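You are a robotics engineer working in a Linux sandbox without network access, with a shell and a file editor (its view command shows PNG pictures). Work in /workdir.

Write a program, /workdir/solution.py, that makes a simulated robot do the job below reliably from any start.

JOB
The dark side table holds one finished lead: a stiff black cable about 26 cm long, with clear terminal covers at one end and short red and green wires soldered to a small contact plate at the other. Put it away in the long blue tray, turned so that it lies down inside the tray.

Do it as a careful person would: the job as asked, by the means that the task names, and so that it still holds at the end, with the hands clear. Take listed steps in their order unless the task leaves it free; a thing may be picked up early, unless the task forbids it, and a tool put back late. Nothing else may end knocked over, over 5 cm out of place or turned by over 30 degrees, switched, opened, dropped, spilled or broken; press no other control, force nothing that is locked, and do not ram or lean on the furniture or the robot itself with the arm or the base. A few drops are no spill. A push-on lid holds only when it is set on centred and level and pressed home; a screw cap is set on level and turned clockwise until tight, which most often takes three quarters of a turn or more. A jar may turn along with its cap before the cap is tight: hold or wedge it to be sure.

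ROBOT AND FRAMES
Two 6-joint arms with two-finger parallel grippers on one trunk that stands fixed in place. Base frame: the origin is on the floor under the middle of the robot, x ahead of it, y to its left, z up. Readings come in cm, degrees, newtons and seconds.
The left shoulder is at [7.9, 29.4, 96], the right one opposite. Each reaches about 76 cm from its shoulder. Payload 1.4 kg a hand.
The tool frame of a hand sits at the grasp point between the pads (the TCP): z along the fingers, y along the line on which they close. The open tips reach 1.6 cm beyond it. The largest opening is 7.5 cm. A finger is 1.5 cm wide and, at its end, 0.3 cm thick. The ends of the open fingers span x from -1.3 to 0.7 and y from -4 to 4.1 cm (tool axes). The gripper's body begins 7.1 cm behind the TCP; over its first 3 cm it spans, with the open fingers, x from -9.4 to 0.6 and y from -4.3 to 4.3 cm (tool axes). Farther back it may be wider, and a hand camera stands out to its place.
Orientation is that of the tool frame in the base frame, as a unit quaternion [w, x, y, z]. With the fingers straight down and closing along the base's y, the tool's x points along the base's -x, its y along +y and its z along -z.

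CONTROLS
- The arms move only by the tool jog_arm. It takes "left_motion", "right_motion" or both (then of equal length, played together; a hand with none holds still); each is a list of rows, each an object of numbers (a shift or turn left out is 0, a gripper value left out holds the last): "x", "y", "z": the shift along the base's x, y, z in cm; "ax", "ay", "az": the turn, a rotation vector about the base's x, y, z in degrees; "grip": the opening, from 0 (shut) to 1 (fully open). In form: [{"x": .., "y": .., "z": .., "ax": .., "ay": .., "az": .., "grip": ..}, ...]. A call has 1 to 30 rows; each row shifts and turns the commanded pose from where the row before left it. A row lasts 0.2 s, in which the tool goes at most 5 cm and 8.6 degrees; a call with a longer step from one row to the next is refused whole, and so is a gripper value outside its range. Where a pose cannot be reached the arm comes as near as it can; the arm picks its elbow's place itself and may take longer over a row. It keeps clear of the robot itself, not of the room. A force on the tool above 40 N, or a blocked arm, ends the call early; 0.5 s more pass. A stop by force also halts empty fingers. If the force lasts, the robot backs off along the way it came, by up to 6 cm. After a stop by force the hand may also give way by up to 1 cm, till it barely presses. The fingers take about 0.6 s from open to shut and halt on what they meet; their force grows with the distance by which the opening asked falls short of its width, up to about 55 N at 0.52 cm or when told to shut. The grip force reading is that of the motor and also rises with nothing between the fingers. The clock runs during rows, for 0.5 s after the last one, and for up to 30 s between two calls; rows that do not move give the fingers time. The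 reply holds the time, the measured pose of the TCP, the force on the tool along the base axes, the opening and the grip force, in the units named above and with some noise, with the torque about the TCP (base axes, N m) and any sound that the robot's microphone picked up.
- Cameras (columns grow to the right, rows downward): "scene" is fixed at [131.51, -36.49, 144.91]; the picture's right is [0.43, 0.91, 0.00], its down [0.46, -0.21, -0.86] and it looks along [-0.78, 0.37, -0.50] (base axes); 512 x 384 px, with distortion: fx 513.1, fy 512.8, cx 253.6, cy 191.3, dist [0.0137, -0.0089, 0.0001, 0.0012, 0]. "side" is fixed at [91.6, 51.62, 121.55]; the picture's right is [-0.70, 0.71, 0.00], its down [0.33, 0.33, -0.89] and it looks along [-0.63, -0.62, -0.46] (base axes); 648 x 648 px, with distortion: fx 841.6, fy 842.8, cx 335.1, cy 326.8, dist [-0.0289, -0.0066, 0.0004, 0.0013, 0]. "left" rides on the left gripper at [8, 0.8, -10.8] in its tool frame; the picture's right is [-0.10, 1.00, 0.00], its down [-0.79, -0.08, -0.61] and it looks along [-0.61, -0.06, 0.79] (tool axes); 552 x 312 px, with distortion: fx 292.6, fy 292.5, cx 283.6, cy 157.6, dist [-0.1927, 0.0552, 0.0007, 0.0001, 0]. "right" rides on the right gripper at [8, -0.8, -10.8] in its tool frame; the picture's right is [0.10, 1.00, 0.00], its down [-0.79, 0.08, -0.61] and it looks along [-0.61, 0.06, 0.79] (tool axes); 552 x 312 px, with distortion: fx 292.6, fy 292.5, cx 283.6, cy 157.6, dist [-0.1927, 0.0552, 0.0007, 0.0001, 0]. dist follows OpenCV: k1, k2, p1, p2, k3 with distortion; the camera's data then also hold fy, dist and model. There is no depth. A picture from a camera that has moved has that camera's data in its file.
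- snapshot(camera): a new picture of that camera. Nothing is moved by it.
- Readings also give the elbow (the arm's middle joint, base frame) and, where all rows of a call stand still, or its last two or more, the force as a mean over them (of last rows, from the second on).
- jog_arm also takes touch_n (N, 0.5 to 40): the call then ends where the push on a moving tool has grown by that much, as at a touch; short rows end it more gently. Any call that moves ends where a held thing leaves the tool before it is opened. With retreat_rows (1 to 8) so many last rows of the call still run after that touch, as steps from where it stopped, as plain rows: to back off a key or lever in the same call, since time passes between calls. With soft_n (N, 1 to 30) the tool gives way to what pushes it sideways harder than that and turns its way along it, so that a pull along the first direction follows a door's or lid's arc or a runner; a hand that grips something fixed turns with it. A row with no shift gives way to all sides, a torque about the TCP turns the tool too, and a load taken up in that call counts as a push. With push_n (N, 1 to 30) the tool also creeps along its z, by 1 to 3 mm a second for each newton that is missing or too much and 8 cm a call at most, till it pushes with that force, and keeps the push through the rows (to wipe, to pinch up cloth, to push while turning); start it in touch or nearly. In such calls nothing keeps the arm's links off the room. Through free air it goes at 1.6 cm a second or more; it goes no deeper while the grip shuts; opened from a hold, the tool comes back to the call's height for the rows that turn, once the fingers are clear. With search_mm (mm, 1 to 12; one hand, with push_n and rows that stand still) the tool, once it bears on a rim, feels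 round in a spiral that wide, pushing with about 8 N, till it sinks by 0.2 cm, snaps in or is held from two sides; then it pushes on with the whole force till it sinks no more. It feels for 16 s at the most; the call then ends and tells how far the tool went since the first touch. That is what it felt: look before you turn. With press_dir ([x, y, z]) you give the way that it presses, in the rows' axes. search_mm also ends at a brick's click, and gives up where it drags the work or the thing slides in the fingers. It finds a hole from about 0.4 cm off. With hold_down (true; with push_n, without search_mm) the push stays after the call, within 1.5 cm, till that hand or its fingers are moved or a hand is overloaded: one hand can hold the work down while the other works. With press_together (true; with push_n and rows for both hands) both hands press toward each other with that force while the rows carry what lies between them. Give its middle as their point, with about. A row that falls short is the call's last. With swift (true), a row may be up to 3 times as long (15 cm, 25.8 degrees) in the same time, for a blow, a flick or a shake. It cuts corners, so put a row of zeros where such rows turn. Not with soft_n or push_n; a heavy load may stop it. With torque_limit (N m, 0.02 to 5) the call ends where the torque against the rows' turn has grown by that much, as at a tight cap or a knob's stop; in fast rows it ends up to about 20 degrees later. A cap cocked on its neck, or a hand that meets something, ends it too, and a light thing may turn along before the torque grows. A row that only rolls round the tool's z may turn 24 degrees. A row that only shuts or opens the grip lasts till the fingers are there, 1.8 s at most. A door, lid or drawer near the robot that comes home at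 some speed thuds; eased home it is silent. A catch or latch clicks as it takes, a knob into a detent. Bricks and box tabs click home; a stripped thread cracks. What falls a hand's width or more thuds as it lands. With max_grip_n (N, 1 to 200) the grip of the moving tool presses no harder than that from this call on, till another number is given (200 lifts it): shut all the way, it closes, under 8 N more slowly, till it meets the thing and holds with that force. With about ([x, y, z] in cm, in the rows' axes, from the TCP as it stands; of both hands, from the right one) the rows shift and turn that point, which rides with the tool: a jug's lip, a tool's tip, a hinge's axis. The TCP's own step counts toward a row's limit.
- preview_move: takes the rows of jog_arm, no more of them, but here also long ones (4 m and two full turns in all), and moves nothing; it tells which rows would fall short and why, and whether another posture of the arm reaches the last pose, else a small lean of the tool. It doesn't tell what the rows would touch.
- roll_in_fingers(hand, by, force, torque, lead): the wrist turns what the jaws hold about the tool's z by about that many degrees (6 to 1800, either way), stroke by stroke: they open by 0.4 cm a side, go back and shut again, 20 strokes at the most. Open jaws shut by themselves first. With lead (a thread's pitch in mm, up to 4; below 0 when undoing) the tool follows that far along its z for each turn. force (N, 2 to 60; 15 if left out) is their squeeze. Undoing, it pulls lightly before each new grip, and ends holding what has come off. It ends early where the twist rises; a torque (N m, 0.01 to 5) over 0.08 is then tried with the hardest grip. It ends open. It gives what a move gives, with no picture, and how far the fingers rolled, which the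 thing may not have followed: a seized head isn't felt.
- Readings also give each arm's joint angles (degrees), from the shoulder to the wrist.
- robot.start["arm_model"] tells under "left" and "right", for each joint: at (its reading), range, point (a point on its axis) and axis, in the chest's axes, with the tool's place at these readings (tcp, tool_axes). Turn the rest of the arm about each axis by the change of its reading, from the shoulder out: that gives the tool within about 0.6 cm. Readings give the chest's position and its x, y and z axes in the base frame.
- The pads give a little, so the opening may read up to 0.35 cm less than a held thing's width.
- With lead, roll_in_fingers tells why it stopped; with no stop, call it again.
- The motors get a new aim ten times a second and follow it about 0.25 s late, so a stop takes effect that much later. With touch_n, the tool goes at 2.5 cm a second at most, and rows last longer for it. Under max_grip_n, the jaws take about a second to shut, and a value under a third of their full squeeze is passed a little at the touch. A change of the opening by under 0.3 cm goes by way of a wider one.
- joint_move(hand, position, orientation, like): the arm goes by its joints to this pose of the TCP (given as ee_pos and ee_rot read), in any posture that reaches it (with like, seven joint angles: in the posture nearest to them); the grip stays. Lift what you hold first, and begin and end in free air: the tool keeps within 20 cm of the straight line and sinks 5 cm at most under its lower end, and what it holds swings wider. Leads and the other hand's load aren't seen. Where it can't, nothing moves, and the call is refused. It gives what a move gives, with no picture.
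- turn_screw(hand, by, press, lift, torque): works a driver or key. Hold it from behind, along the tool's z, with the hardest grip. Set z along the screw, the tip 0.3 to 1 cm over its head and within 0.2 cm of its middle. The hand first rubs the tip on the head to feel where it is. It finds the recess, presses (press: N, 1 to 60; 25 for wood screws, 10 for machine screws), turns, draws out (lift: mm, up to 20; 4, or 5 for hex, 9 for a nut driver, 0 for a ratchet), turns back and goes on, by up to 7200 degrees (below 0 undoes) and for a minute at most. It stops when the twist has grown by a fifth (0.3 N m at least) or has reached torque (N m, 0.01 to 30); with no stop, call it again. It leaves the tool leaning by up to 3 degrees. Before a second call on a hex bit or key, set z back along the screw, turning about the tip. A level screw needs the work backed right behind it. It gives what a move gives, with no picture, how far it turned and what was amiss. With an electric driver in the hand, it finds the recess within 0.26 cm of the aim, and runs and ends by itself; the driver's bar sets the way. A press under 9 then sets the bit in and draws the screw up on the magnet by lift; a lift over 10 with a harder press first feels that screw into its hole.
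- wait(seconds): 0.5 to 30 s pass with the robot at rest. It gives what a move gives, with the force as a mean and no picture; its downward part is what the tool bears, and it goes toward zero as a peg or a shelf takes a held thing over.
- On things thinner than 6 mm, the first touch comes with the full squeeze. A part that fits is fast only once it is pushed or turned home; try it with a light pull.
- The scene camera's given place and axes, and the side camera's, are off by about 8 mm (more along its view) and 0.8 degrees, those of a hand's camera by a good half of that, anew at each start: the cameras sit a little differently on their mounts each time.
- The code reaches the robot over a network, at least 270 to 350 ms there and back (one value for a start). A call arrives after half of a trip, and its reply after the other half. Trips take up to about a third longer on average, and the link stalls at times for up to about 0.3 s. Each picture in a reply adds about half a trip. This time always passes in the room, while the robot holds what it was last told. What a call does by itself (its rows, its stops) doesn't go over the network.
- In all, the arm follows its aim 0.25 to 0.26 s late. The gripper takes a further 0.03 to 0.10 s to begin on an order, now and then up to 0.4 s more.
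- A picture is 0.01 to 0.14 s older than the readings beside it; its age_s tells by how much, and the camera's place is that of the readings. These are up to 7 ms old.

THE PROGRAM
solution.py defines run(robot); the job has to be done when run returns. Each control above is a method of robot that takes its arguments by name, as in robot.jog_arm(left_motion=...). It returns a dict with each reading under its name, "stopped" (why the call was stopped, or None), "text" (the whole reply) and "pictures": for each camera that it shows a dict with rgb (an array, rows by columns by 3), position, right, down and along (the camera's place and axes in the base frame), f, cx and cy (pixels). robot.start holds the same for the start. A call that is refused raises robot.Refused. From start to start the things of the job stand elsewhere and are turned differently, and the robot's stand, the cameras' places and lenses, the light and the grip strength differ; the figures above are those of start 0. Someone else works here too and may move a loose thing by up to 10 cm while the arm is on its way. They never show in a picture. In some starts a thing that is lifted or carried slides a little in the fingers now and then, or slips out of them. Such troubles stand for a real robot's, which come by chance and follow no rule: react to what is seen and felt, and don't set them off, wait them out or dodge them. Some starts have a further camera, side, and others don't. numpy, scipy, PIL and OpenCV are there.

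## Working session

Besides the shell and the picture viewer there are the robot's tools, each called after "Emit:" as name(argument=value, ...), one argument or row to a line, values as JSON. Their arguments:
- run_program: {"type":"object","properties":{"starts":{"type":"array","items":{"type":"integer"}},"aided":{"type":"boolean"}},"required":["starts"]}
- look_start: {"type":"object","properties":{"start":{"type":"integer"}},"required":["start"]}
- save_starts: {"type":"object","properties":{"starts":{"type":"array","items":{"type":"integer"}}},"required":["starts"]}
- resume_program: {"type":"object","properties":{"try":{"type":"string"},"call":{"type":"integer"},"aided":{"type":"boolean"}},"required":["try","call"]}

Start 0 reads:
t: 0.0
left_ee_pos: [34.12, 19.81, 97.96]
left_ee_rot: [0.002, 0.0, 1.0, -0.005]
left_force: [0.0, 0.8, -1.0]
left_torque: [0.0, -0.03, 0.0]
left_opening: 7.5
left_grasp_force: 0.0
left_joint angles: [17.2, 14.8, 0.0, 87.9, 77.0, 89.5, 17.2]
left_elbow: [14.27, 27.71, 121.41]
right_ee_pos: [26.18, -7.27, 97.93]
right_ee_rot: [-0.001, -0.001, 1.0, 0.006]
right_force: [-1.1, -0.2, -0.4]
right_torque: [-0.01, 0.0, 0.03]
right_opening: 7.49
right_grasp_force: 0.0
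right_joint angles: [42.5, 13.3, 0.0, 89.8, 76.4, 89.4, 42.4]
right_elbow: [11.99, -24.46, 122.01]
chest position: [0.01, -0.01, 96.0]
chest axes: [[1.0, 0.0002, 0.0], [-0.0002, 1.0, 0.0], [0.0, 0.0, 1.0]]
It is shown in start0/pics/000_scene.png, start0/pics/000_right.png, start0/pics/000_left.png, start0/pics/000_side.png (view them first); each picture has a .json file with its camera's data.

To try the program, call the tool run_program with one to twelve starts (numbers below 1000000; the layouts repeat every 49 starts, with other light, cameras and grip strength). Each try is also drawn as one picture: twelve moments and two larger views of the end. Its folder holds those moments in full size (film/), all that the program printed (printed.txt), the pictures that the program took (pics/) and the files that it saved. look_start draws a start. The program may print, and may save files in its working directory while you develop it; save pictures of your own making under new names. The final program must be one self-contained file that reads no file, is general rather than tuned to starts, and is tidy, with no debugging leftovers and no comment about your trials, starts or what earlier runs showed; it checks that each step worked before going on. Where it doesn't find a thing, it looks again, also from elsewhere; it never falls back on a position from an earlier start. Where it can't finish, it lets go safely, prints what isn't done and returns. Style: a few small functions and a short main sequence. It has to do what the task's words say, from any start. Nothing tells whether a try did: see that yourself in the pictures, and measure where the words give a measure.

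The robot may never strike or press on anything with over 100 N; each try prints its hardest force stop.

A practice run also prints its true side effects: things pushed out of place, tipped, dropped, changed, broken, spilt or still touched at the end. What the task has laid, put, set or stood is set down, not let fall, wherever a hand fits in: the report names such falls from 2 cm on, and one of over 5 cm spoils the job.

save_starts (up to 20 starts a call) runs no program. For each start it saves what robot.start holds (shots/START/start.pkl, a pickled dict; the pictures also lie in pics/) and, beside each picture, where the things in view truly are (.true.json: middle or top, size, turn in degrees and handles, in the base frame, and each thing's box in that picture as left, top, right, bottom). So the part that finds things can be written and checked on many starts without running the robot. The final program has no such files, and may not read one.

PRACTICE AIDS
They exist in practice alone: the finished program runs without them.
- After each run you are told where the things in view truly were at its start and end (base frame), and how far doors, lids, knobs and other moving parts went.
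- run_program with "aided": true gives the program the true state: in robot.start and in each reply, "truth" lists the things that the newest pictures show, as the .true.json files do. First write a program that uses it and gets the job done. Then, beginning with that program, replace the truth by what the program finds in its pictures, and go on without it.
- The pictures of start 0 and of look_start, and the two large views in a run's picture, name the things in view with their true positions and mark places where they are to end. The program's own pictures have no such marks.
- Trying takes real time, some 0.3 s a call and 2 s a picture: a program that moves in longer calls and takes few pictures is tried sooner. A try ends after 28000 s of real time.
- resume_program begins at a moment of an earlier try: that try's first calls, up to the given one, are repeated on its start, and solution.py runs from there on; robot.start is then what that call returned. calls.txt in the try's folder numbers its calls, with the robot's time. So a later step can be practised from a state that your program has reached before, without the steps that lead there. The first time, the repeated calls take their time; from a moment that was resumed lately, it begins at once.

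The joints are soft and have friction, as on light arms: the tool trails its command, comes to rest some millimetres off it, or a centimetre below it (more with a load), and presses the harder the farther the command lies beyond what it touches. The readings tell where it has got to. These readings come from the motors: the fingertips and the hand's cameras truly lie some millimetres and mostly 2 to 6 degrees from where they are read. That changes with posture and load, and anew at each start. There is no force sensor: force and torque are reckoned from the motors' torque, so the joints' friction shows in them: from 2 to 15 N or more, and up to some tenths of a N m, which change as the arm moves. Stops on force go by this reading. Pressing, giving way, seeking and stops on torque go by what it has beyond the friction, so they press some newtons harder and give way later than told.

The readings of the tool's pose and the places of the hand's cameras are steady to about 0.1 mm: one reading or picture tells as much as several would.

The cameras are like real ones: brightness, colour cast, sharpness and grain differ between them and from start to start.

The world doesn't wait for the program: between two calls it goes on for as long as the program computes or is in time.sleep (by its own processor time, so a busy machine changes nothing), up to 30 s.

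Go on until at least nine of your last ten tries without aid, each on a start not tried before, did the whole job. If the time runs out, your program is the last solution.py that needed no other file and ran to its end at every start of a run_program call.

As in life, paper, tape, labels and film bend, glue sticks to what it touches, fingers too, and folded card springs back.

```bash
cd /workdir; ls -laR . | head -60; for f in start0/pics/*.json; do echo $f; cat $f; echo; done; nproc; free -g; python3 -V; pip list 2>/dev/null
```

```text
.:
total 16
drwxr-xr-x  4 agent agent 4096 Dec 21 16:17 .
drwxr-xr-x 22 root  root  4096 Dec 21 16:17 ..
drwxr-xr-x  2 agent agent 4096 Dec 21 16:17 pics
drwxr-xr-x  3 agent agent 4096 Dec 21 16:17 start0

./pics:
total 8
drwxr-xr-x 2 agent agent 4096 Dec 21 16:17 .
drwxr-xr-x 4 agent agent 4096 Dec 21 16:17 ..

./start0:
total 12
drwxr-xr-x 3 agent agent 4096 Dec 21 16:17 .
drwxr-xr-x 4 agent agent 4096 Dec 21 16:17 ..
drwxr-xr-x 2 agent agent 4096 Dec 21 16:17 pics

./start0/pics:
total 1252
drwxr-xr-x 2 agent agent   4096 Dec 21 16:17 .
drwxr-xr-x 3 agent agent   4096 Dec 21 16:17 ..
-rw-r--r-- 1 agent agent    276 Jan  1  1970 000_left.json
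-rw-r--r-- 1 agent agent 229832 Jan  1  1970 000_left.png
-rw-r--r-- 1 agent agent    272 Jan  1  1970 000_right.json
-rw-r--r-- 1 agent agent 270994 Jan  1  1970 000_right.png
-rw-r--r-- 1 agent agent    274 Jan  1  1970 000_scene.json
-rw-r--r-- 1 agent agent 264805 Jan  1  1970 000_scene.png
-rw-r--r-- 1 agent agent    273 Jan  1  1970 000_side.json
-rw-r--r-- 1 agent agent 480938 Jan  1  1970 000_side.png
start0/pics/000_left.json
{"position": [26.06, 20.65, 108.77], "right": [0.0976, 0.9951, -0.0103], "down": [0.7851, -0.0707, 0.6153], "along": [0.6116, -0.0682, -0.7883], "f": 292.6, "cx": 283.6, "cy": 157.6, "fy": 292.5, "dist": [-0.1927, 0.0552, 0.0007, 0.0001, 0], "model": "radial", "age_s": 0.113}
start0/pics/000_right.json
{"position": [18.28, -8.13, 108.71], "right": [-0.099, 0.995, 0.0114], "down": [0.7875, 0.0714, 0.6122], "along": [0.6083, 0.0696, -0.7906], "f": 292.6, "cx": 283.6, "cy": 157.6, "fy": 292.5, "dist": [-0.1927, 0.0552, 0.0007, 0.0001, 0], "model": "radial", "age_s": 0.125}
start0/pics/000_scene.json
{"position": [131.51, -36.49, 144.91], "right": [0.4251, 0.9052, 0.0], "down": [0.4554, -0.2139, -0.8642], "along": [-0.7822, 0.3674, -0.5032], "f": 513.1, "cx": 253.6, "cy": 191.3, "fy": 512.8, "dist": [0.0137, -0.0089, 0.0001, 0.0012, 0], "model": "radial", "age_s": 0.13}
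start0/pics/000_side.json
{"position": [91.6, 51.62, 121.55], "right": [-0.7026, 0.7116, 0.0], "down": [0.3302, 0.326, -0.8859], "along": [-0.6304, -0.6224, -0.4639], "f": 841.6, "cx": 335.1, "cy": 326.8, "fy": 842.8, "dist": [-0.0289, -0.0066, 0.0004, 0.0013, 0], "model": "radial", "age_s": 0.135}
2
               total        used        free      shared  buff/cache   available
Mem:               3           0           3           0           0           3
Swap:              0           0           0
Python 3.13.15
```

View /workdir/start0/pics/000_scene.png

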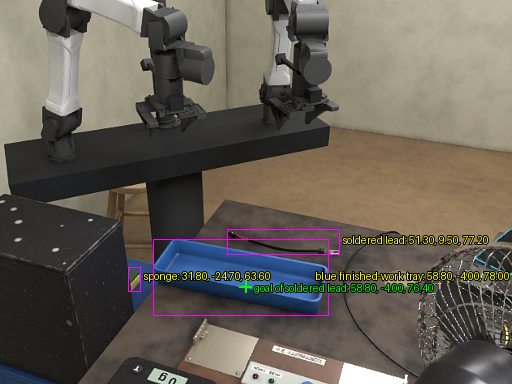

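View /workdir/start0/pics/000_right.png

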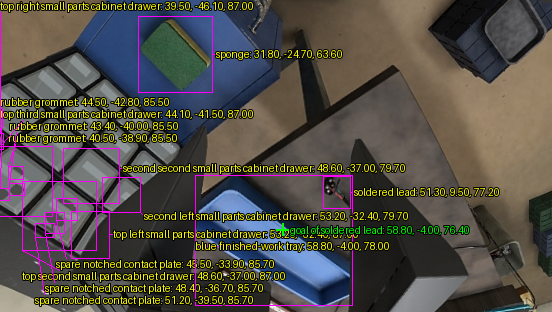

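View /workdir/start0/pics/000_left.png

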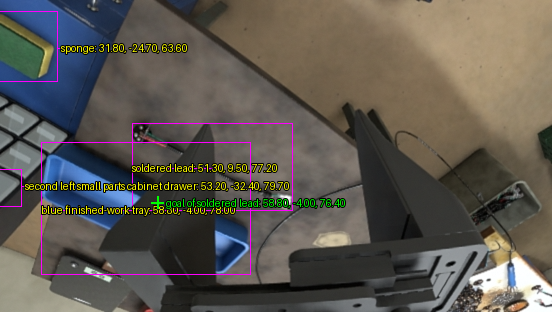

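View /workdir/start0/pics/000_side.png

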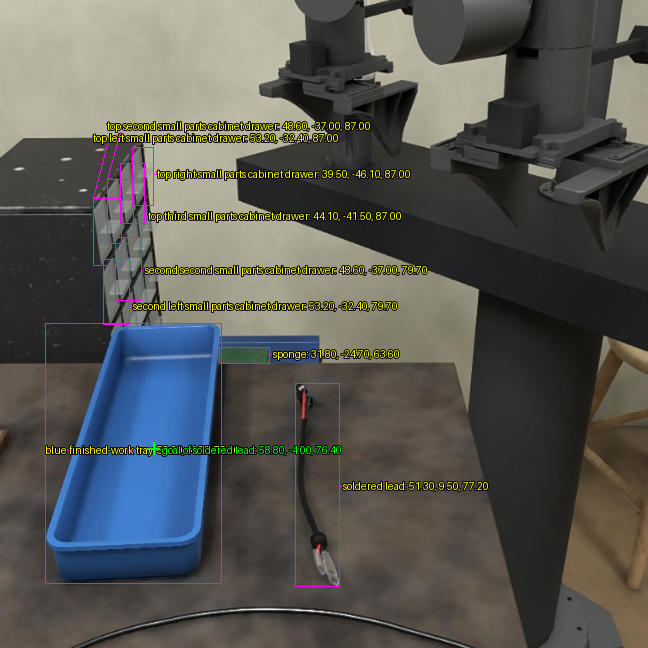

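Emit:
save_starts(
  starts=[0,1,2,3,4,5,6,7,8,9,10,11,12,13,14,15,16,17,18,19],
)

```text
shots/0: start.pkl, pics/000_scene.true.json, pics/000_right.true.json, pics/000_left.true.json, pics/000_side.true.json
shots/1: start.pkl, pics/000_scene.true.json, pics/000_right.true.json, pics/000_left.true.json, pics/000_side.true.json
shots/2: start.pkl, pics/000_scene.true.json, pics/000_right.true.json, pics/000_left.true.json, pics/000_side.true.json
shots/3: start.pkl, pics/000_scene.true.json, pics/000_right.true.json, pics/000_left.true.json, pics/000_side.true.json
shots/4: start.pkl, pics/000_scene.true.json, pics/000_right.true.json, pics/000_left.true.json, pics/000_side.true.json
shots/5: start.pkl, pics/000_scene.true.json, pics/000_right.true.json, pics/000_left.true.json, pics/000_side.true.json
shots/6: start.pkl, pics/000_scene.true.json, pics/000_right.true.json, pics/000_left.true.json, pics/000_side.true.json
shots/7: start.pkl, pics/000_scene.true.json, pics/000_right.true.json, pics/000_left.true.json, pics/000_side.true.json
shots/8: start.pkl, pics/000_scene.true.json, pics/000_right.true.json, pics/000_left.true.json, pics/000_side.true.json
shots/9: start.pkl, pics/000_scene.true.json, pics/000_right.true.json, pics/000_left.true.json, pics/000_side.true.json
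shots/10: start.pkl, pics/000_scene.true.json, pics/000_right.true.json, pics/000_left.true.json, pics/000_side.true.json
shots/11: start.pkl, pics/000_scene.true.json, pics/000_right.true.json, pics/000_left.true.json, pics/000_side.true.json
shots/12: start.pkl, pics/000_scene.true.json, pics/000_right.true.json, pics/000_left.true.json, pics/000_side.true.json
shots/13: start.pkl, pics/000_scene.true.json, pics/000_right.true.json, pics/000_left.true.json, pics/000_side.true.json
shots/14: start.pkl, pics/000_scene.true.json, pics/000_right.true.json, pics/000_left.true.json, pics/000_side.true.json
shots/15: start.pkl, pics/000_scene.true.json, pics/000_right.true.json, pics/000_left.true.json, pics/000_side.true.json
shots/16: start.pkl, pics/000_scene.true.json, pics/000_right.true.json, pics/000_left.true.json, pics/000_side.true.json
shots/17: start.pkl, pics/000_scene.true.json, pics/000_right.true.json, pics/000_left.true.json, pics/000_side.true.json
shots/18: start.pkl, pics/000_scene.true.json, pics/000_right.true.json, pics/000_left.true.json, pics/000_side.true.json
shots/19: start.pkl, pics/000_scene.true.json, pics/000_right.true.json, pics/000_left.true.json, pics/000_side.true.json
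```

```bash
cd /workdir; ls -R shots/0; python3 -c "
import pickle,json,numpy as np
s=pickle.load(open('shots/0/start.pkl','rb'))
for k,v in s.items():
    if k=='pictures':
        for c,p in v.items(): print(c,{a:(b if a!='rgb' else b.shape) for a,b in p.items()})
    else: print(k,':',v)
"; cat shots/0/pics/000_scene.true.json; echo; cat shots/0/pics/000_side.true.json | head -c 1500; python3 -c "
import numpy,scipy,cv2,PIL; print(numpy.__version__,scipy.__version__,cv2.__version__,PIL.__version__)
import importlib
for m in ['matplotlib','torch','sklearn','skimage','numba']:
    try: importlib.import_module(m); print(m,'ok')
    except Exception as e: print(m,'no')
"
```

```text
shots/0:
pics
start.pkl

shots/0/pics:
000_left.json
000_left.png
000_left.true.json
000_right.json
000_right.png
000_right.true.json
000_scene.json
000_scene.png
000_scene.true.json
000_side.json
000_side.png
000_side.true.json
stopped : None
text : t: 0.0
left_ee_pos: [34.12, 19.81, 97.96]
left_ee_rot: [0.002, 0.0, 1.0, -0.005]
left_force: [0.0, 0.8, -1.0]
left_torque: [0.0, -0.03, 0.0]
left_opening: 7.5
left_grasp_force: 0.0
left_joint angles: [17.2, 14.8, 0.0, 87.9, 77.0, 89.5, 17.2]
left_elbow: [14.27, 27.71, 121.41]
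right_ee_pos: [26.18, -7.27, 97.93]
right_ee_rot: [-0.001, -0.001, 1.0, 0.006]
right_force: [-1.1, -0.2, -0.4]
right_torque: [-0.01, 0.0, 0.03]
right_opening: 7.49
right_grasp_force: 0.0
right_joint angles: [42.5, 13.3, 0.0, 89.8, 76.4, 89.4, 42.4]
right_elbow: [11.99, -24.46, 122.01]
chest position: [0.01, -0.01, 96.0]
chest axes: [[1.0, 0.0002, 0.0], [-0.0002, 1.0, 0.0], [0.0, 0.0, 1.0]]
t : 0.0
left_ee_pos : [34.12, 19.81, 97.96]
left_ee_rot : [0.002, 0.0, 1.0, -0.005]
left_force : [0.0, 0.8, -1.0]
left_torque : [0.0, -0.03, 0.0]
left_opening : 7.5
left_grasp_force : 0.0
left_joint angles : [17.2, 14.8, 0.0, 87.9, 77.0, 89.5, 17.2]
left_elbow : [14.27, 27.71, 121.41]
right_ee_pos : [26.18, -7.27, 97.93]
right_ee_rot : [-0.001, -0.001, 1.0, 0.006]
right_force : [-1.1, -0.2, -0.4]
right_torque : [-0.01, 0.0, 0.03]
right_opening : 7.49
right_grasp_force : 0.0
right_joint angles : [42.5, 13.3, 0.0, 89.8, 76.4, 89.4, 42.4]
right_elbow : [11.99, -24.46, 122.01]
chest position : [0.01, -0.01, 96.0]
chest axes : [[1.0, 0.0002, 0.0], [-0.0002, 1.0, 0.0], [0.0, 0.0, 1.0]]
scene {'position': array([131.51, -36.49, 144.91]), 'right': array([0.4251, 0.9052, 0.    ]), 'down': array([ 0.4554, -0.2139, -0.8642]), 'along': array([-0.7822,  0.3674, -0.5032]), 'f': 513.1, 'cx': 253.6, 'cy': 191.3, 'fy': 512.8, 'dist': array([ 0.0137, -0.0089,  0.0001,  0.0012,  0.    ]), 'model': 'radial', 'age_s': 0.13, 'rgb': (384, 512, 3)}
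right {'position': array([ 18.28,  -8.13, 108.71]), 'right': array([-0.099 ,  0.995 ,  0.0114]), 'down': array([0.7875, 0.0714, 0.6122]), 'along': array([ 0.6083,  0.0696, -0.7906]), 'f': 292.6, 'cx': 283.6, 'cy': 157.6, 'fy': 292.5, 'dist': array([-1.927e-01,  5.520e-02,  7.000e-04,  1.000e-04,  0.000e+00]), 'model': 'radial', 'age_s': 0.125, 'rgb': (312, 552, 3)}
left {'position': array([ 26.06,  20.65, 108.77]), 'right': array([ 0.0976,  0.9951, -0.0103]), 'down': array([ 0.7851, -0.0707,  0.6153]), 'along': array([ 0.6116, -0.0682, -0.7883]), 'f': 292.6, 'cx': 283.6, 'cy': 157.6, 'fy': 292.5, 'dist': array([-1.927e-01,  5.520e-02,  7.000e-04,  1.000e-04,  0.000e+00]), 'model': 'radial', 'age_s': 0.113, 'rgb': (312, 552, 3)}
side {'position': array([ 91.6 ,  51.62, 121.55]), 'right': array([-0.7026,  0.7116,  0.    ]), 'down': array([ 0.3302,  0.326 , -0.8859]), 'along': array([-0.6304, -0.6224, -0.4639]), 'f': 841.6, 'cx': 335.1, 'cy': 326.8, 'fy': 842.8, 'dist': array([-0.0289, -0.0066,  0.0004,  0.0013,  0.    ]), 'model': 'radial', 'age_s': 0.135, 'rgb': (648, 648, 3)}
arm_model : {'left': {'at': [17.18, 14.75, 0.0, 87.92, 76.99, 89.52, 17.19], 'range': [[-148.0, 173.0], [-88.0, 118.0], [0.0, 0.0], [2.0, 175.0], [-88.0, 88.0], [2.0, 178.0], [-118.0, 118.0]], 'point': [[6.0, 30.0, -4.09], [7.91, 29.41, 0.0], [7.91, 29.41, 0.0], [14.33, 27.42, 25.53], [38.43, 19.97, 26.01], [42.24, 18.79, 18.63], [38.48, 19.93, 15.08]], 'axis': [[0.0, 0.0, -1.0], [0.2954, 0.9554, 0.0], [0.0, 0.0, 0.0], [0.2954, 0.9554, 0.0], [0.2954, 0.9554, 0.0], [0.9554, -0.2954, 0.0058], [-0.0031, 0.0098, 0.9999]], 'slides': [False, False, False, False, False, False, False], 'tcp': [34.12, 19.8, 1.96], 'tool_axes': [[-1.0, -0.0002, -0.0031], [-0.0001, 1.0, -0.0098], [0.0031, -0.0098, -0.9999]]},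 'right': {'at': [42.51, 13.32, 0.0, 89.83, 76.42, 89.44, 42.4], 'range': [[-148.0, 173.0], [-88.0, 118.0], [0.0, 0.0], [2.0, 175.0], [-88.0, 88.0], [2.0, 178.0], [-118.0, 118.0]], 'point': [[6.0, -30.0, -4.09], [7.47, -28.65, 0.0], [7.47, -28.65, 0.0], [11.96, -24.54, 25.69], [30.55, -7.49, 25.96], [33.5, -4.79, 18.59], [30.59, -7.41, 15.03]], 'axis': [[0.0, 0.0, 1.0], [-0.6758, 0.7371, 0.0], [0.0, 0.0, 0.0], [-0.6758, 0.7371, 0.0], [-0.6758, 0.7371, 0.0], [-0.7371, -0.6757, -0.0075], [-0.0011, 0.0123, -0.9999]], 'slides': [False, False, False, False, False, False, False], 'tcp': [26.17, -7.26, 1.93], 'tool_axes': [[-1.0, -0.002, 0.0011], [-0.002, 0.9999, 0.0123], [-0.0011, 0.0123, -0.9999]]}}
{"time_s": 0.0, "things": [{"name": "soldered lead", "centre": [51.3, 9.5, 77.2], "size": [25.3, 2.8, 4.1], "yaw": -135.0, "tilt": 55, "foot_top_z": [73.8, 80.6], "box": [227, 229, 339, 254]}, {"name": "done tray", "top": [58.8, -4.0, 76.4], "size": [32.4, 9.9], "yaw": -131.0}, {"name": "spare notched contact plate", "centre": [45.5, -33.9, 85.7], "size": [2.7, 2.8, 1.4], "yaw": -135.0, "tilt": 0, "foot_top_z": [85.1, 86.4]}, {"name": "rubber grommet", "centre": [40.5, -38.9, 85.5], "size": [1.3, 1.3, 0.9], "yaw": -135.0, "tilt": 0, "foot_top_z": [85.1, 86.0]}, {"name": "top left small parts cabinet drawer", "centre": [53.2, -32.4, 87.0], "handles": [[47.3, -26.5, 88.3]], "moves": "slides", "axis": [-0.71, 0.71, 0.0], "now": 0.0, "shut_open": [0.0, 12.5]}, {"name": "top second small parts cabinet drawer", "centre": [48.6, -37.0, 87.0], "handles": [[42.7, -31.1, 88.3]], "moves": "slides", "axis": [-0.71, 0.71, 0.0], "now": 0.0, "shut_open": [0.0, 12.5]}, {"name": "spare notched contact plate", "centre": [48.4, -36.7, 85.7], "size": [2.7, 2.8, 1.4], "yaw": -110.0, "tilt": 0, "foot_top_z":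 [85.1, 86.4]}, {"name": "rubber grommet", "centre": [43.4, -40.0, 85.5], "size": [1.3, 1.3, 0.9], "yaw": -135.0, "tilt": 0, "foot_top_z": [85.1, 86.0]}, {"name": "sponge", "centre": [31.8, -24.7, 63.6], "corners": [[30.8, -30.0, 62.3], [37.1, -23.7, 62.3], [32.9, -19.5, 62.3], [26.5, -25.8, 64.9]], "top_z": 65.2, "box": [128, 267, 140, 291]}, {"name": "blue finished-work tray", "centre": [58.8, -4.0, 78.0], "size": [33.0, 10.5, 4.0], "yaw": -131.0, "tilt": 0, "foot_top_z": [76.0, 80.0], "box": [153, 239, 328, 315]}, {"name": "top third small parts cabinet drawer", "centre": [44.1, -41.5, 87.0], "handles": [[38.2, -35.6, 88.3]], "moves": "slides", "axis": [-0.71, 0.71, 0.0], "now": 0.0, "shut_open": [0.0, 12.5]}, {"name": "second left small parts cabinet drawer", "centre": [53.2, -32.4, 79.7], "handles": [[47.3, -26.5, 81.0]], "moves": "slides", "axis": [-0.71, 0.71, 0.0], "now": 0.0, "shut_open": [0.0, 12.5]}, {"name": "second second small parts cabinet drawer", "centre": [48.6, -37.0, 79.7], "handles": [[42.7, -31.1, 81.0]], "moves": "slides", "axis": [-0.71, 0.71, 0.0], "now": 0.0, "shut_open": [0.0, 12.5]}, {"name": "rubber grommet", "centre": [44.5, -42.8, 85.5], "size": [1.3, 1.3, 0.9], "yaw": -135.0, "tilt": 0, "foot_top_z": [85.1, 86.0]}, {"name": "top right small parts cabinet drawer", "centre": [39.5, -46.1, 87.0], "handles": [[33.6, -40.2, 88.3]], "moves": "slides", "axis": [-0.71, 0.71, 0.0], "now": 0.0, "shut_open": [0.0, 12.5]}, {"name": "spare notched contact plate", "centre": [51.2, -39.5, 85.7], "size": [2.7, 2.8, 1.4], "yaw": -85.0, "tilt": 0, "foot_top_z": [85.1, 86.4]}]}
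{"time_s": 0.0, "things": [{"name": "soldered lead", "centre": [51.3, 9.5, 77.2], "size": [25.3, 2.8, 4.1], "yaw": -135.0, "tilt": 55, "foot_top_z": [73.8, 80.6], "box": [295, 383, 339, 586]}, {"name": "done tray", "top": [58.8, -4.0, 76.4], "size": [32.4, 9.9], "yaw": -131.0}, {"name": "spare notched contact plate", "centre": [45.5, -33.9, 85.7], "size": [2.7, 2.8, 1.4], "yaw": -135.0, "tilt": 0, "foot_top_z": [85.1, 86.4]}, {"name": "rubber grommet", "centre": [40.5, -38.9, 85.5], "size": [1.3, 1.3, 0.9], "yaw": -135.0, "tilt": 0, "foot_top_z": [85.1, 86.0]}, {"name": "top left small parts cabinet drawer", "centre": [53.2, -32.4, 87.0], "handles": [[47.3, -26.5, 88.3]], "moves": "slides", "axis": [-0.71, 0.71, 0.0], "now": 0.0, "shut_open": [0.0, 12.5], "box": [93, 198, 121, 265]}, {"name": "top second small parts cabinet drawer", "centre": [48.6, -37.0, 87.0], "handles": [[42.7, -31.1, 88.3]], "moves": "slides", "axis": [-0.71, 0.71, 0.0], "now": 0.0, "shut_open": [0.0, 12.5], "box": [107, 179, 133, 243]}, {"name": "spare notched contact plate", "centre": [48.4, -36.7, 85.7], "size": [2.7, 2.8, 1.4], "yaw": -110.0, "tilt": 0, "foot_top_z": [85.1, 86.4]}, {"name": "rubber grommet", "centre": [43.4, -40.0, 85.5], "size": [1.3, 1.3, 0.9], "yaw": -135.0, "tilt": 0, "foot_top_z": [85.1, 86.0]}, {"name": "sponge", "centre": [31.8, -24.7, 63.6], "corners": [[30.8, -30.0, 62.3], [37.1, -23.7, 62.3], [32.9, -19.5, 62.3], [26.5, -25.8, 64.9]], "top_z": 65.2, "box": [219, 347, 269, 32.3.5 1.16.1 4.12.0 12.3.0
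matplotlib no
torch no
sklearn no
skimage no
numba no
```

Emit:
save_starts(
  starts=[20,21,22,23,24,25,26,27,28,29,30,31,32,33,34,35,36,37,38,39],
)

```text
shots/20: start.pkl, pics/000_scene.true.json, pics/000_right.true.json, pics/000_left.true.json, pics/000_side.true.json
shots/21: start.pkl, pics/000_scene.true.json, pics/000_right.true.json, pics/000_left.true.json, pics/000_side.true.json
shots/22: start.pkl, pics/000_scene.true.json, pics/000_right.true.json, pics/000_left.true.json, pics/000_side.true.json
shots/23: start.pkl, pics/000_scene.true.json, pics/000_right.true.json, pics/000_left.true.json, pics/000_side.true.json
shots/24: start.pkl, pics/000_scene.true.json, pics/000_right.true.json, pics/000_left.true.json, pics/000_side.true.json
shots/25: start.pkl, pics/000_scene.true.json, pics/000_right.true.json, pics/000_left.true.json, pics/000_side.true.json
shots/26: start.pkl, pics/000_scene.true.json, pics/000_right.true.json, pics/000_left.true.json, pics/000_side.true.json
shots/27: start.pkl, pics/000_scene.true.json, pics/000_right.true.json, pics/000_left.true.json, pics/000_side.true.json
shots/28: start.pkl, pics/000_scene.true.json, pics/000_right.true.json, pics/000_left.true.json, pics/000_side.true.json
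shots/29: start.pkl, pics/000_scene.true.json, pics/000_right.true.json, pics/000_left.true.json, pics/000_side.true.json
shots/30: start.pkl, pics/000_scene.true.json, pics/000_right.true.json, pics/000_left.true.json, pics/000_side.true.json
shots/31: start.pkl, pics/000_scene.true.json, pics/000_right.true.json, pics/000_left.true.json, pics/000_side.true.json
shots/32: start.pkl, pics/000_scene.true.json, pics/000_right.true.json, pics/000_left.true.json, pics/000_side.true.json
shots/33: start.pkl, pics/000_scene.true.json, pics/000_right.true.json, pics/000_left.true.json, pics/000_side.true.json
shots/34: start.pkl, pics/000_scene.true.json, pics/000_right.true.json, pics/000_left.true.json, pics/000_side.true.json
shots/35: start.pkl, pics/000_scene.true.json, pics/000_right.true.json, pics/000_left.true.json, pics/000_side.true.json
shots/36: start.pkl, pics/000_scene.true.json, pics/000_right.true.json, pics/000_left.true.json, pics/000_side.true.json
shots/37: start.pkl, pics/000_scene.true.json, pics/000_right.true.json, pics/000_left.true.json, pics/000_side.true.json
shots/38: start.pkl, pics/000_scene.true.json, pics/000_right.true.json, pics/000_left.true.json, pics/000_side.true.json
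shots/39: start.pkl, pics/000_scene.true.json, pics/000_right.true.json, pics/000_left.true.json, pics/000_side.true.json
```

Emit:
save_starts(
  starts=[40,41,42,43,44,45,46,47,48,49,50,51,52,53,54,55,56,57,58,59],
)

```text
shots/40: start.pkl, pics/000_scene.true.json, pics/000_right.true.json, pics/000_left.true.json, pics/000_side.true.json
shots/41: start.pkl, pics/000_scene.true.json, pics/000_right.true.json, pics/000_left.true.json, pics/000_side.true.json
shots/42: start.pkl, pics/000_scene.true.json, pics/000_right.true.json, pics/000_left.true.json, pics/000_side.true.json
shots/43: start.pkl, pics/000_scene.true.json, pics/000_right.true.json, pics/000_left.true.json, pics/000_side.true.json
shots/44: start.pkl, pics/000_scene.true.json, pics/000_right.true.json, pics/000_left.true.json, pics/000_side.true.json
shots/45: start.pkl, pics/000_scene.true.json, pics/000_right.true.json, pics/000_left.true.json, pics/000_side.true.json
shots/46: start.pkl, pics/000_scene.true.json, pics/000_right.true.json, pics/000_left.true.json, pics/000_side.true.json
shots/47: start.pkl, pics/000_scene.true.json, pics/000_right.true.json, pics/000_left.true.json, pics/000_side.true.json
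shots/48: start.pkl, pics/000_scene.true.json, pics/000_right.true.json, pics/000_left.true.json, pics/000_side.true.json
shots/49: start.pkl, pics/000_scene.true.json, pics/000_right.true.json, pics/000_left.true.json, pics/000_side.true.json
shots/50: start.pkl, pics/000_scene.true.json, pics/000_right.true.json, pics/000_left.true.json, pics/000_side.true.json
shots/51: start.pkl, pics/000_scene.true.json, pics/000_right.true.json, pics/000_left.true.json, pics/000_side.true.json
shots/52: start.pkl, pics/000_scene.true.json, pics/000_right.true.json, pics/000_left.true.json, pics/000_side.true.json
shots/53: start.pkl, pics/000_scene.true.json, pics/000_right.true.json, pics/000_left.true.json, pics/000_side.true.json
shots/54: start.pkl, pics/000_scene.true.json, pics/000_right.true.json, pics/000_left.true.json, pics/000_side.true.json
shots/55: start.pkl, pics/000_scene.true.json, pics/000_right.true.json, pics/000_left.true.json, pics/000_side.true.json
shots/56: start.pkl, pics/000_scene.true.json, pics/000_right.true.json, pics/000_left.true.json, pics/000_side.true.json
shots/57: start.pkl, pics/000_scene.true.json, pics/000_right.true.json, pics/000_left.true.json, pics/000_side.true.json
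shots/58: start.pkl, pics/000_scene.true.json, pics/000_right.true.json, pics/000_left.true.json, pics/000_side.true.json
shots/59: start.pkl, pics/000_scene.true.json, pics/000_right.true.json, pics/000_left.true.json, pics/000_side.true.json
```

```bash
cd /workdir; cat > tab.py <<'E'
import pickle,json,glob,os,numpy as np
for n in sorted(int(x) for x in os.listdir('shots')):
    s=pickle.load(open(f'shots/{n}/start.pkl','rb'))
    th={}
    for f in glob.glob(f'shots/{n}/pics/*.true.json'):
        for t in json.load(open(f))['things']: th[t['name']]=t
    l=th.get('soldered lead');t=th.get('blue finished-work tray')
    print(n,'side' in s['pictures'],l['centre'],l['size'],l['yaw'],l['tilt'],'|',t['centre'],t['size'],t['yaw'],'|',np.round(s['left_ee_pos']),np.round(s['right_ee_pos']),s['chest position'], np.round(s['pictures']['scene']['position']))
E
python3 tab.py
```

```text
0 True [51.3, 9.5, 77.2] [25.3, 2.8, 4.1] -135.0 55 | [58.8, -4.0, 78.0] [33.0, 10.5, 4.0] -131.0 | [34. 20. 98.] [26. -7. 98.] [0.01, -0.01, 96.0] [132. -36. 145.]
1 True [41.5, -7.5, 77.2] [25.3, 2.8, 4.1] 52.0 56 | [55.5, -12.4, 78.0] [33.0, 10.5, 4.0] -135.0 | [27.  4. 96.] [ 34. -20.  96.] [0.01, -0.01, 95.99] [100. -23. 136.]
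2 True [45.7, 0.3, 77.2] [25.3, 2.8, 4.1] 11.0 55 | [56.5, -13.6, 78.0] [33.0, 10.5, 4.0] 24.0 | [28. 44. 98.] [ 29. -16. 102.] [0.01, -0.0, 96.01] [ 20.  51. 164.]
3 True [54.1, 14.6, 77.2] [25.3, 2.8, 4.1] 125.0 55 | [61.0, -8.2, 78.0] [33.0, 10.5, 4.0] 42.0 | [26. 47. 96.] [ 32. -11.  98.] [-0.01, -0.01, 96.01] [118.  70. 160.]
4 True [47.7, 7.0, 77.2] [25.3, 2.8, 4.1] -120.0 55 | [62.3, -4.9, 78.0] [33.0, 10.5, 4.0] -130.0 | [35. 18. 96.] [ 32. -11.  99.] [-0.0, 0.0, 96.0] [140.  -0. 152.]
5 True [56.9, 10.8, 77.2] [25.3, 2.8, 4.1] -21.0 55 | [64.5, -8.3, 78.0] [33.0, 10.5, 4.0] -141.0 | [36. 21. 96.] [ 31. -12.  96.] [-0.0, -0.01, 95.99] [134.   4. 163.]
6 True [38.9, 5.8, 76.8] [25.3, 2.8, 4.1] 159.0 78 | [59.0, -8.8, 78.0] [33.0, 10.5, 4.0] -135.0 | [31. 14. 96.] [ 30. -14.  96.] [-0.0, 0.0, 95.99] [ 92.  43. 132.]
7 True [46.0, 10.3, 77.2] [25.3, 2.8, 4.1] 13.0 55 | [57.5, -4.3, 78.0] [33.0, 10.5, 4.0] 57.0 | [30. 14. 96.] [32. -8. 96.] [-0.0, -0.0, 96.02] [111. -11. 129.]
8 True [30.4, 2.5, 77.0] [25.3, 2.8, 4.1] -149.0 64 | [52.7, -12.9, 78.0] [33.0, 10.5, 4.0] 63.0 | [32. 11. 96.] [ 36. -17.  96.] [0.01, -0.01, 95.99] [127. -46. 153.]
9 True [52.3, 8.8, 77.2] [25.3, 2.8, 4.1] 16.0 55 | [55.7, -5.2, 78.0] [33.0, 10.5, 4.0] 46.0 | [30. 15. 99.] [ 25. -10. 102.] [0.02, -0.01, 95.99] [ 89. -16. 147.]
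10 True [31.3, 5.3, 77.2] [25.3, 2.8, 4.1] -144.0 55 | [55.5, -12.4, 78.0] [33.0, 10.5, 4.0] -135.0 | [32.  9. 96.] [ 31. -13.  96.] [0.0, -0.01, 95.99] [129. -20. 158.]
11 True [42.3, 4.5, 77.2] [25.3, 2.8, 4.1] -107.0 55 | [59.4, -9.0, 78.0] [33.0, 10.5, 4.0] -126.0 | [ 30.  15. 100.] [ 30. -15. 102.] [-0.01, -0.0, 96.0] [ 68.  43. 150.]
12 True [42.4, -9.4, 77.2] [25.3, 2.8, 4.1] 19.0 56 | [55.5, -12.4, 78.0] [33.0, 10.5, 4.0] -135.0 | [27.  6. 96.] [ 34. -20.  96.] [-0.0, 0.01, 96.02] [106.  -8. 131.]
13 True [41.2, 9.0, 77.2] [25.3, 2.8, 4.1] -130.0 55 | [63.2, -9.0, 78.0] [33.0, 10.5, 4.0] -119.0 | [35. 19. 96.] [ 30. -15. 101.] [-0.0, -0.01, 96.01] [ 71. -44. 153.]
14 True [45.2, 10.9, 77.2] [25.3, 2.8, 4.1] -154.0 55 | [60.6, -9.7, 78.0] [33.0, 10.5, 4.0] 65.0 | [35. 19. 96.] [ 32. -11.  96.] [0.02, -0.0, 96.0] [110.   9. 139.]
15 True [35.8, 10.3, 76.8] [25.3, 2.8, 4.1] -167.0 78 | [57.3, -10.2, 78.0] [33.0, 10.5, 4.0] -128.0 | [31. 11. 99.] [ 31. -11.  96.] [-0.02, -0.01, 95.99] [ 76.  62. 184.]Traceback (most recent call last):
  File "/workdir/tab.py", line 8, in <module>
    print(n,'side' in s['pictures'],l['centre'],l['size'],l['yaw'],l['tilt'],'|',t['centre'],t['size'],t['yaw'],'|',np.round(s['left_ee_pos']),np.round(s['right_ee_pos']),s['chest position'], np.round(s['pictures']['scene']['position']))
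                                                                                 ~^^^^^^^^^^
TypeError: 'NoneType' object is not subscriptable
```

```bash
cd /workdir; cat > tab.py <<'E'
import pickle,json,glob,os,numpy as np
for n in sorted(int(x) for x in os.listdir('shots')):
    if n<16 or n>52: continue
    s=pickle.load(open(f'shots/{n}/start.pkl','rb'))
    th={}
    for f in glob.glob(f'shots/{n}/pics/*.true.json'):
        for t in json.load(open(f))['things']: th[t['name']]=t
    l=th.get('soldered lead');t=th.get('blue finished-work tray')
    print(n,int('side' in s['pictures']),l and (l['centre'],l['yaw'],l['tilt']),'|',t and (t['centre'],t['yaw']),'|',np.round(s['left_ee_pos']),np.round(s['right_ee_pos']), np.round(s['pictures']['scene']['position']))
E
python3 tab.py
cat > mont.py <<'E'
import sys,cv2,numpy as np
def mont(ims,cols,out,w=None):
    h=max(i.shape[0] for i in ims);W=max(i.shape[1] for i in ims)
    rows=(len(ims)+cols-1)//cols
    M=np.zeros((rows*h,cols*W,3),np.uint8)
    for k,i in enumerate(ims):
        M[k//cols*h:k//cols*h+i.shape[0],k%cols*W:k%cols*W+i.shape[1]]=i
    if w: M=cv2.resize(M,(w,int(M.shape[0]*w/M.shape[1])),interpolation=cv2.INTER_AREA)
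    cv2.imwrite(out,M)
def lab(i,t):
    i=i.copy();cv2.putText(i,str(t),(4,18),0,0.6,(0,255,255),2);return i
if __name__=='__main__':
    cam=sys.argv[1];a,b=int(sys.argv[2]),int(sys.argv[3])
    mont([lab(cv2.imread(f'shots/{n}/pics/000_{cam}.png'),n) for n in range(a,b)],4,'m.png',2048)
E
python3 mont.py scene 0 16
```

```text
16 1 ([50.7, 16.8, 77.1], -38.0, 59) | None | [24. 49. 99.] [ 26.  -8. 102.] [ 85. -48. 183.]
17 1 ([41.1, -0.1, 77.2], 39.0, 55) | ([58.2, -16.1, 78.0], 50.0) | [29. 43. 96.] [ 32. -23.  96.] [ 97.  38. 142.]
18 1 ([38.0, 8.7, 77.1], -124.0, 61) | ([54.9, -1.2, 78.0], 33.0) | [35. 23. 96.] [ 31. -13.  96.] [101. -10. 135.]
19 1 ([45.4, 5.2, 77.2], 48.0, 55) | ([62.5, -10.9, 78.0], 61.0) | [ 27.  45. 102.] [ 30. -15.  98.] [ 40.  63. 158.]
20 1 ([46.2, 5.9, 76.9], 157.0, 77) | ([59.3, -15.9, 78.0], 39.0) | [32. 10. 96.] [ 29. -16. 102.] [105.  -2. 141.]
21 1 ([49.9, 8.6, 77.2], -128.0, 55) | ([61.0, -3.3, 78.0], -138.0) | [ 30.  15. 101.] [ 32. -10.  96.] [ 86. -35. 141.]
22 1 ([42.8, -2.3, 77.2], 77.0, 55) | ([57.3, -21.0, 78.0], 43.0) | [30. 41. 99.] [ 30. -25.  98.] [103.  11. 148.]
23 1 ([35.1, -1.8, 77.1], -143.0, 60) | ([51.5, -12.6, 78.0], -149.0) | [ 27.   6. 101.] [ 38. -20.  96.] [105. -13. 136.]
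24 1 ([38.1, 13.8, 77.2], -144.0, 55) | ([52.5, -1.1, 78.0], -7.0) | [34. 20. 96.] [32. -9. 96.] [139.  16. 148.]
25 1 ([53.7, 1.3, 77.2], 39.0, 55) | ([58.1, -12.1, 78.0], -114.0) | [31. 12. 96.] [ 38. -19.  96.] [ 91. -17. 156.]
26 1 ([45.8, 10.4, 77.2], -86.0, 55) | ([50.9, -18.9, 78.0], -49.0) | [27. 45. 95.] [ 30. -13.  99.] [143.   9. 162.]
27 1 ([41.4, -0.3, 77.2], 3.0, 55) | ([61.2, -17.5, 78.0], -138.0) | [32. 10. 96.] [ 34. -21.  96.] [134. -47. 148.]
28 1 ([43.7, 0.8, 77.2], 23.0, 55) | ([54.4, -8.9, 78.0], 25.0) | [31. 12. 96.] [ 35. -19.  96.] [ 99. -29. 138.]
29 1 ([39.0, 2.6, 77.2], 67.0, 55) | ([49.3, -12.0, 78.0], -145.0) | [32.  9. 96.] [ 28. -18. 100.] [ 84. -12. 153.]
30 1 ([45.3, 0.7, 77.2], 115.0, 55) | ([61.1, -15.7, 78.0], 51.0) | [29. 43. 95.] [ 34. -21.  99.] [ 86.  81. 172.]
31 1 ([51.8, 2.9, 77.2], -164.0, 55) | ([60.7, -10.7, 78.0], 41.0) | [27. 45. 98.] [ 35. -17.  96.] [127.  16. 173.]
32 1 ([42.8, 6.4, 77.1], 124.0, 58) | ([52.6, -15.1, 78.0], -142.0) | [31. 11. 96.] [ 30. -14.  96.] [ 81.  37. 145.]
33 1 ([41.3, 5.0, 77.2], -147.0, 55) | ([59.0, -8.8, 78.0], -135.0) | [32. 10. 96.] [ 30. -15. 101.] [ 79.  35. 149.]
34 1 ([44.4, -5.6, 77.1], 29.0, 58) | ([57.1, -13.8, 78.0], -140.0) | [27.  4. 96.] [ 29. -16.  98.] [ 99.  26. 134.]
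35 1 ([32.9, -3.2, 77.2], 157.0, 55) | ([55.5, -12.4, 78.0], -135.0) | [27.  5. 96.] [ 35. -27.  96.] [106.  -6. 131.]
36 1 ([37.0, 4.2, 77.0], 151.0, 64) | ([59.0, -8.8, 78.0], -135.0) | [30. 14. 96.] [ 29. -16.  98.] [107.  -6. 133.]
37 1 ([38.0, 16.4, 76.8], -151.0, 78) | ([49.1, 0.9, 78.0], -151.0) | [34. 20. 96.] [27. -4. 96.] [ 81. -21. 148.]
38 1 ([43.1, 0.4, 76.8], -108.0, 78) | ([62.6, -5.3, 78.0], -135.0) | [31. 13. 96.] [ 31. -13. 101.] [111.  -7. 130.]
39 1 ([52.9, 4.6, 77.2], 63.0, 55) | ([59.0, -8.8, 78.0], -135.0) | [27. 45. 96.] [ 35. -18.  96.] [105. -17. 135.]
40 1 ([43.8, -0.7, 77.2], 25.0, 55) | ([55.5, -12.4, 78.0], -135.0) | [32.  8. 96.] [ 36. -17.  96.] [103.   6. 139.]
41 1 ([43.9, 0.5, 77.2], -153.0, 55) | ([59.0, -8.8, 78.0], -135.0) | [32.  9. 96.] [ 30. -14.  98.] [ 90. -17. 149.]
42 1 ([38.3, 0.9, 77.2], -97.0, 55) | ([59.0, -8.8, 78.0], -135.0) | [31. 12. 96.] [ 36. -17.  96.] [139. -18. 148.]
43 1 ([50.1, 13.6, 77.2], -79.0, 55) | ([62.8, -5.9, 78.0], 40.0) | [34. 19. 96.] [ 27.  -6. 101.] [ 76. -30. 154.]
44 1 ([53.5, -1.6, 77.2], 74.0, 55) | ([62.6, -12.4, 78.0], -135.0) | [32.  9. 96.] [ 30. -14.  96.] [102.  27. 132.]
45 1 ([54.7, 16.0, 77.2], 140.0, 55) | ([62.6, -5.3, 78.0], -135.0) | [25. 48. 99.] [ 32. -10.  96.] [ 63. -42. 152.]
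46 1 ([42.9, 5.3, 77.2], 77.0, 55) | ([56.2, -5.9, 78.0], 44.0) | [30. 14. 96.] [ 30. -15.  99.] [ 99.   1. 139.]
47 1 ([34.5, 5.3, 76.9], -138.0, 77) | ([51.3, -6.7, 78.0], -137.0) | [ 30.  14. 102.] [ 31. -12.  96.] [ 99.  23. 133.]
48 1 ([43.8, 0.4, 77.2], 33.0, 55) | ([54.1, -3.9, 78.0], -140.0) | [31. 13. 99.] [ 31. -13.  96.] [ 98.  -3. 142.]
49 1 ([51.3, 9.5, 77.2], -135.0, 55) | ([58.8, -4.0, 78.0], -131.0) | [ 25.  47. 102.] [32. -9. 96.] [138.  23. 155.]
50 1 ([41.5, -7.5, 77.2], 52.0, 56) | ([55.5, -12.4, 78.0], -135.0) | [32.  9. 96.] [ 32. -23.  96.] [ 98. -16. 139.]
51 1 ([45.7, 0.3, 77.2], 11.0, 55) | ([56.5, -13.6, 78.0], 24.0) | [31. 12. 96.] [ 35. -18.  96.] [ 94.   6. 154.]
52 1 ([54.1, 14.6, 77.2], 125.0, 55) | ([61.0, -8.2, 78.0], 42.0) | [ 25.  47. 101.] [ 32. -11.  96.] [135.  53. 150.]
```

View /workdir/m.png

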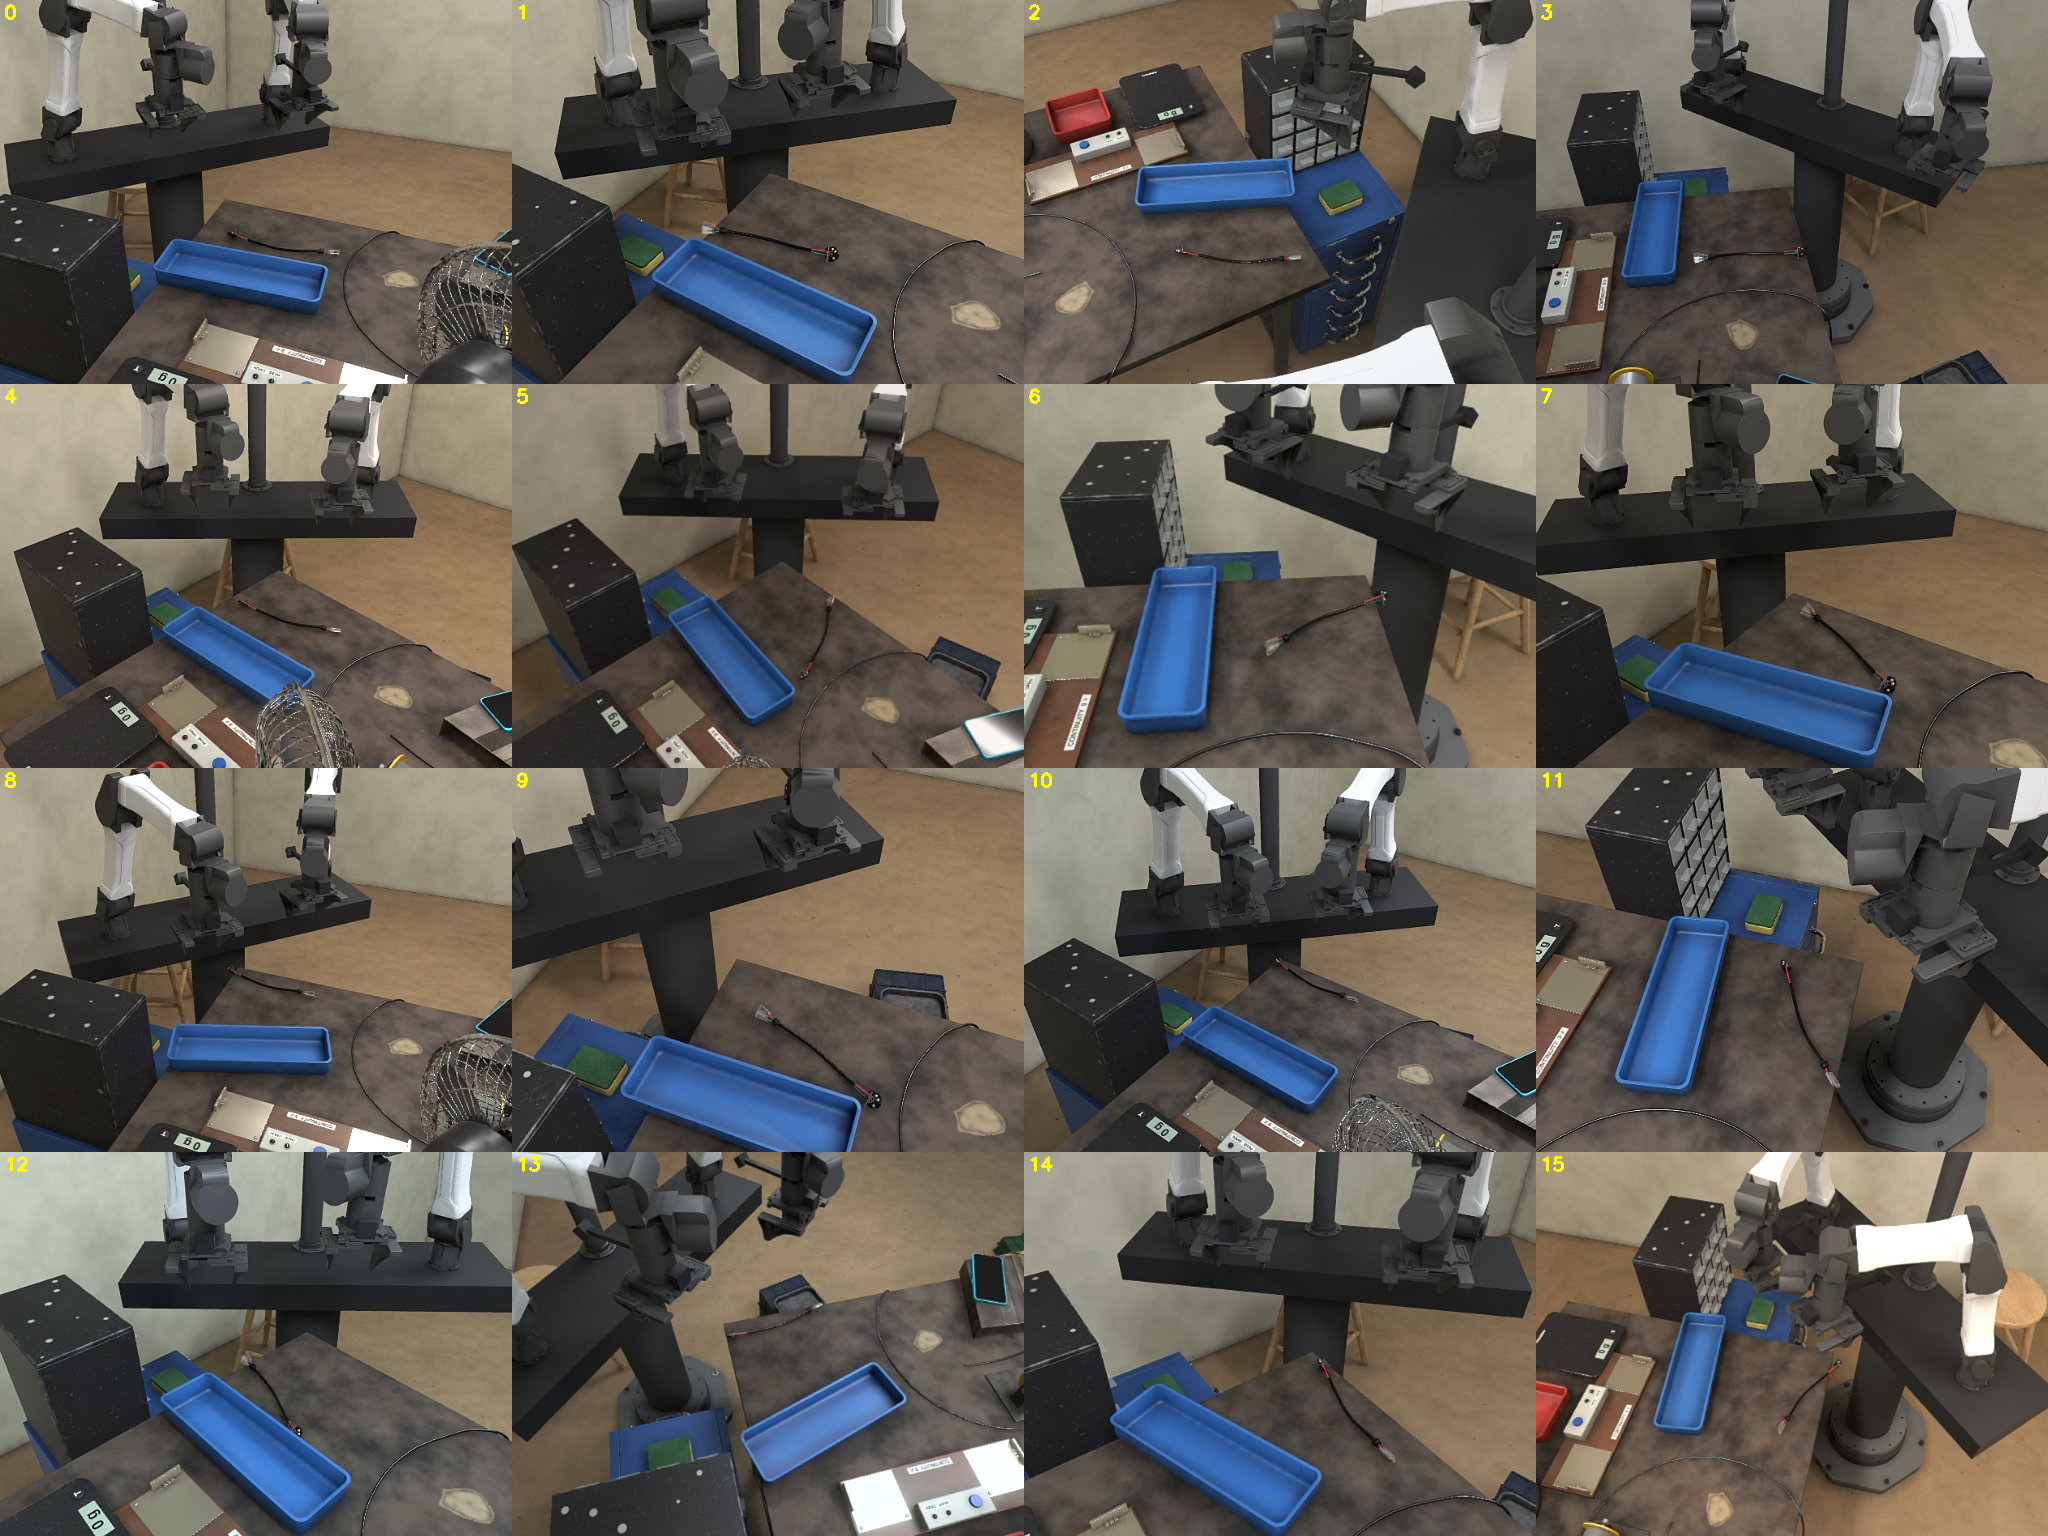

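```bash
cd /workdir; python3 mont.py scene 16 32; cp m.png m1.png; python3 mont.py scene 32 48; cp m.png m2.png;  python3 mont.py left 0 16; cp m.png m3.png
```

```text
(no output)
```

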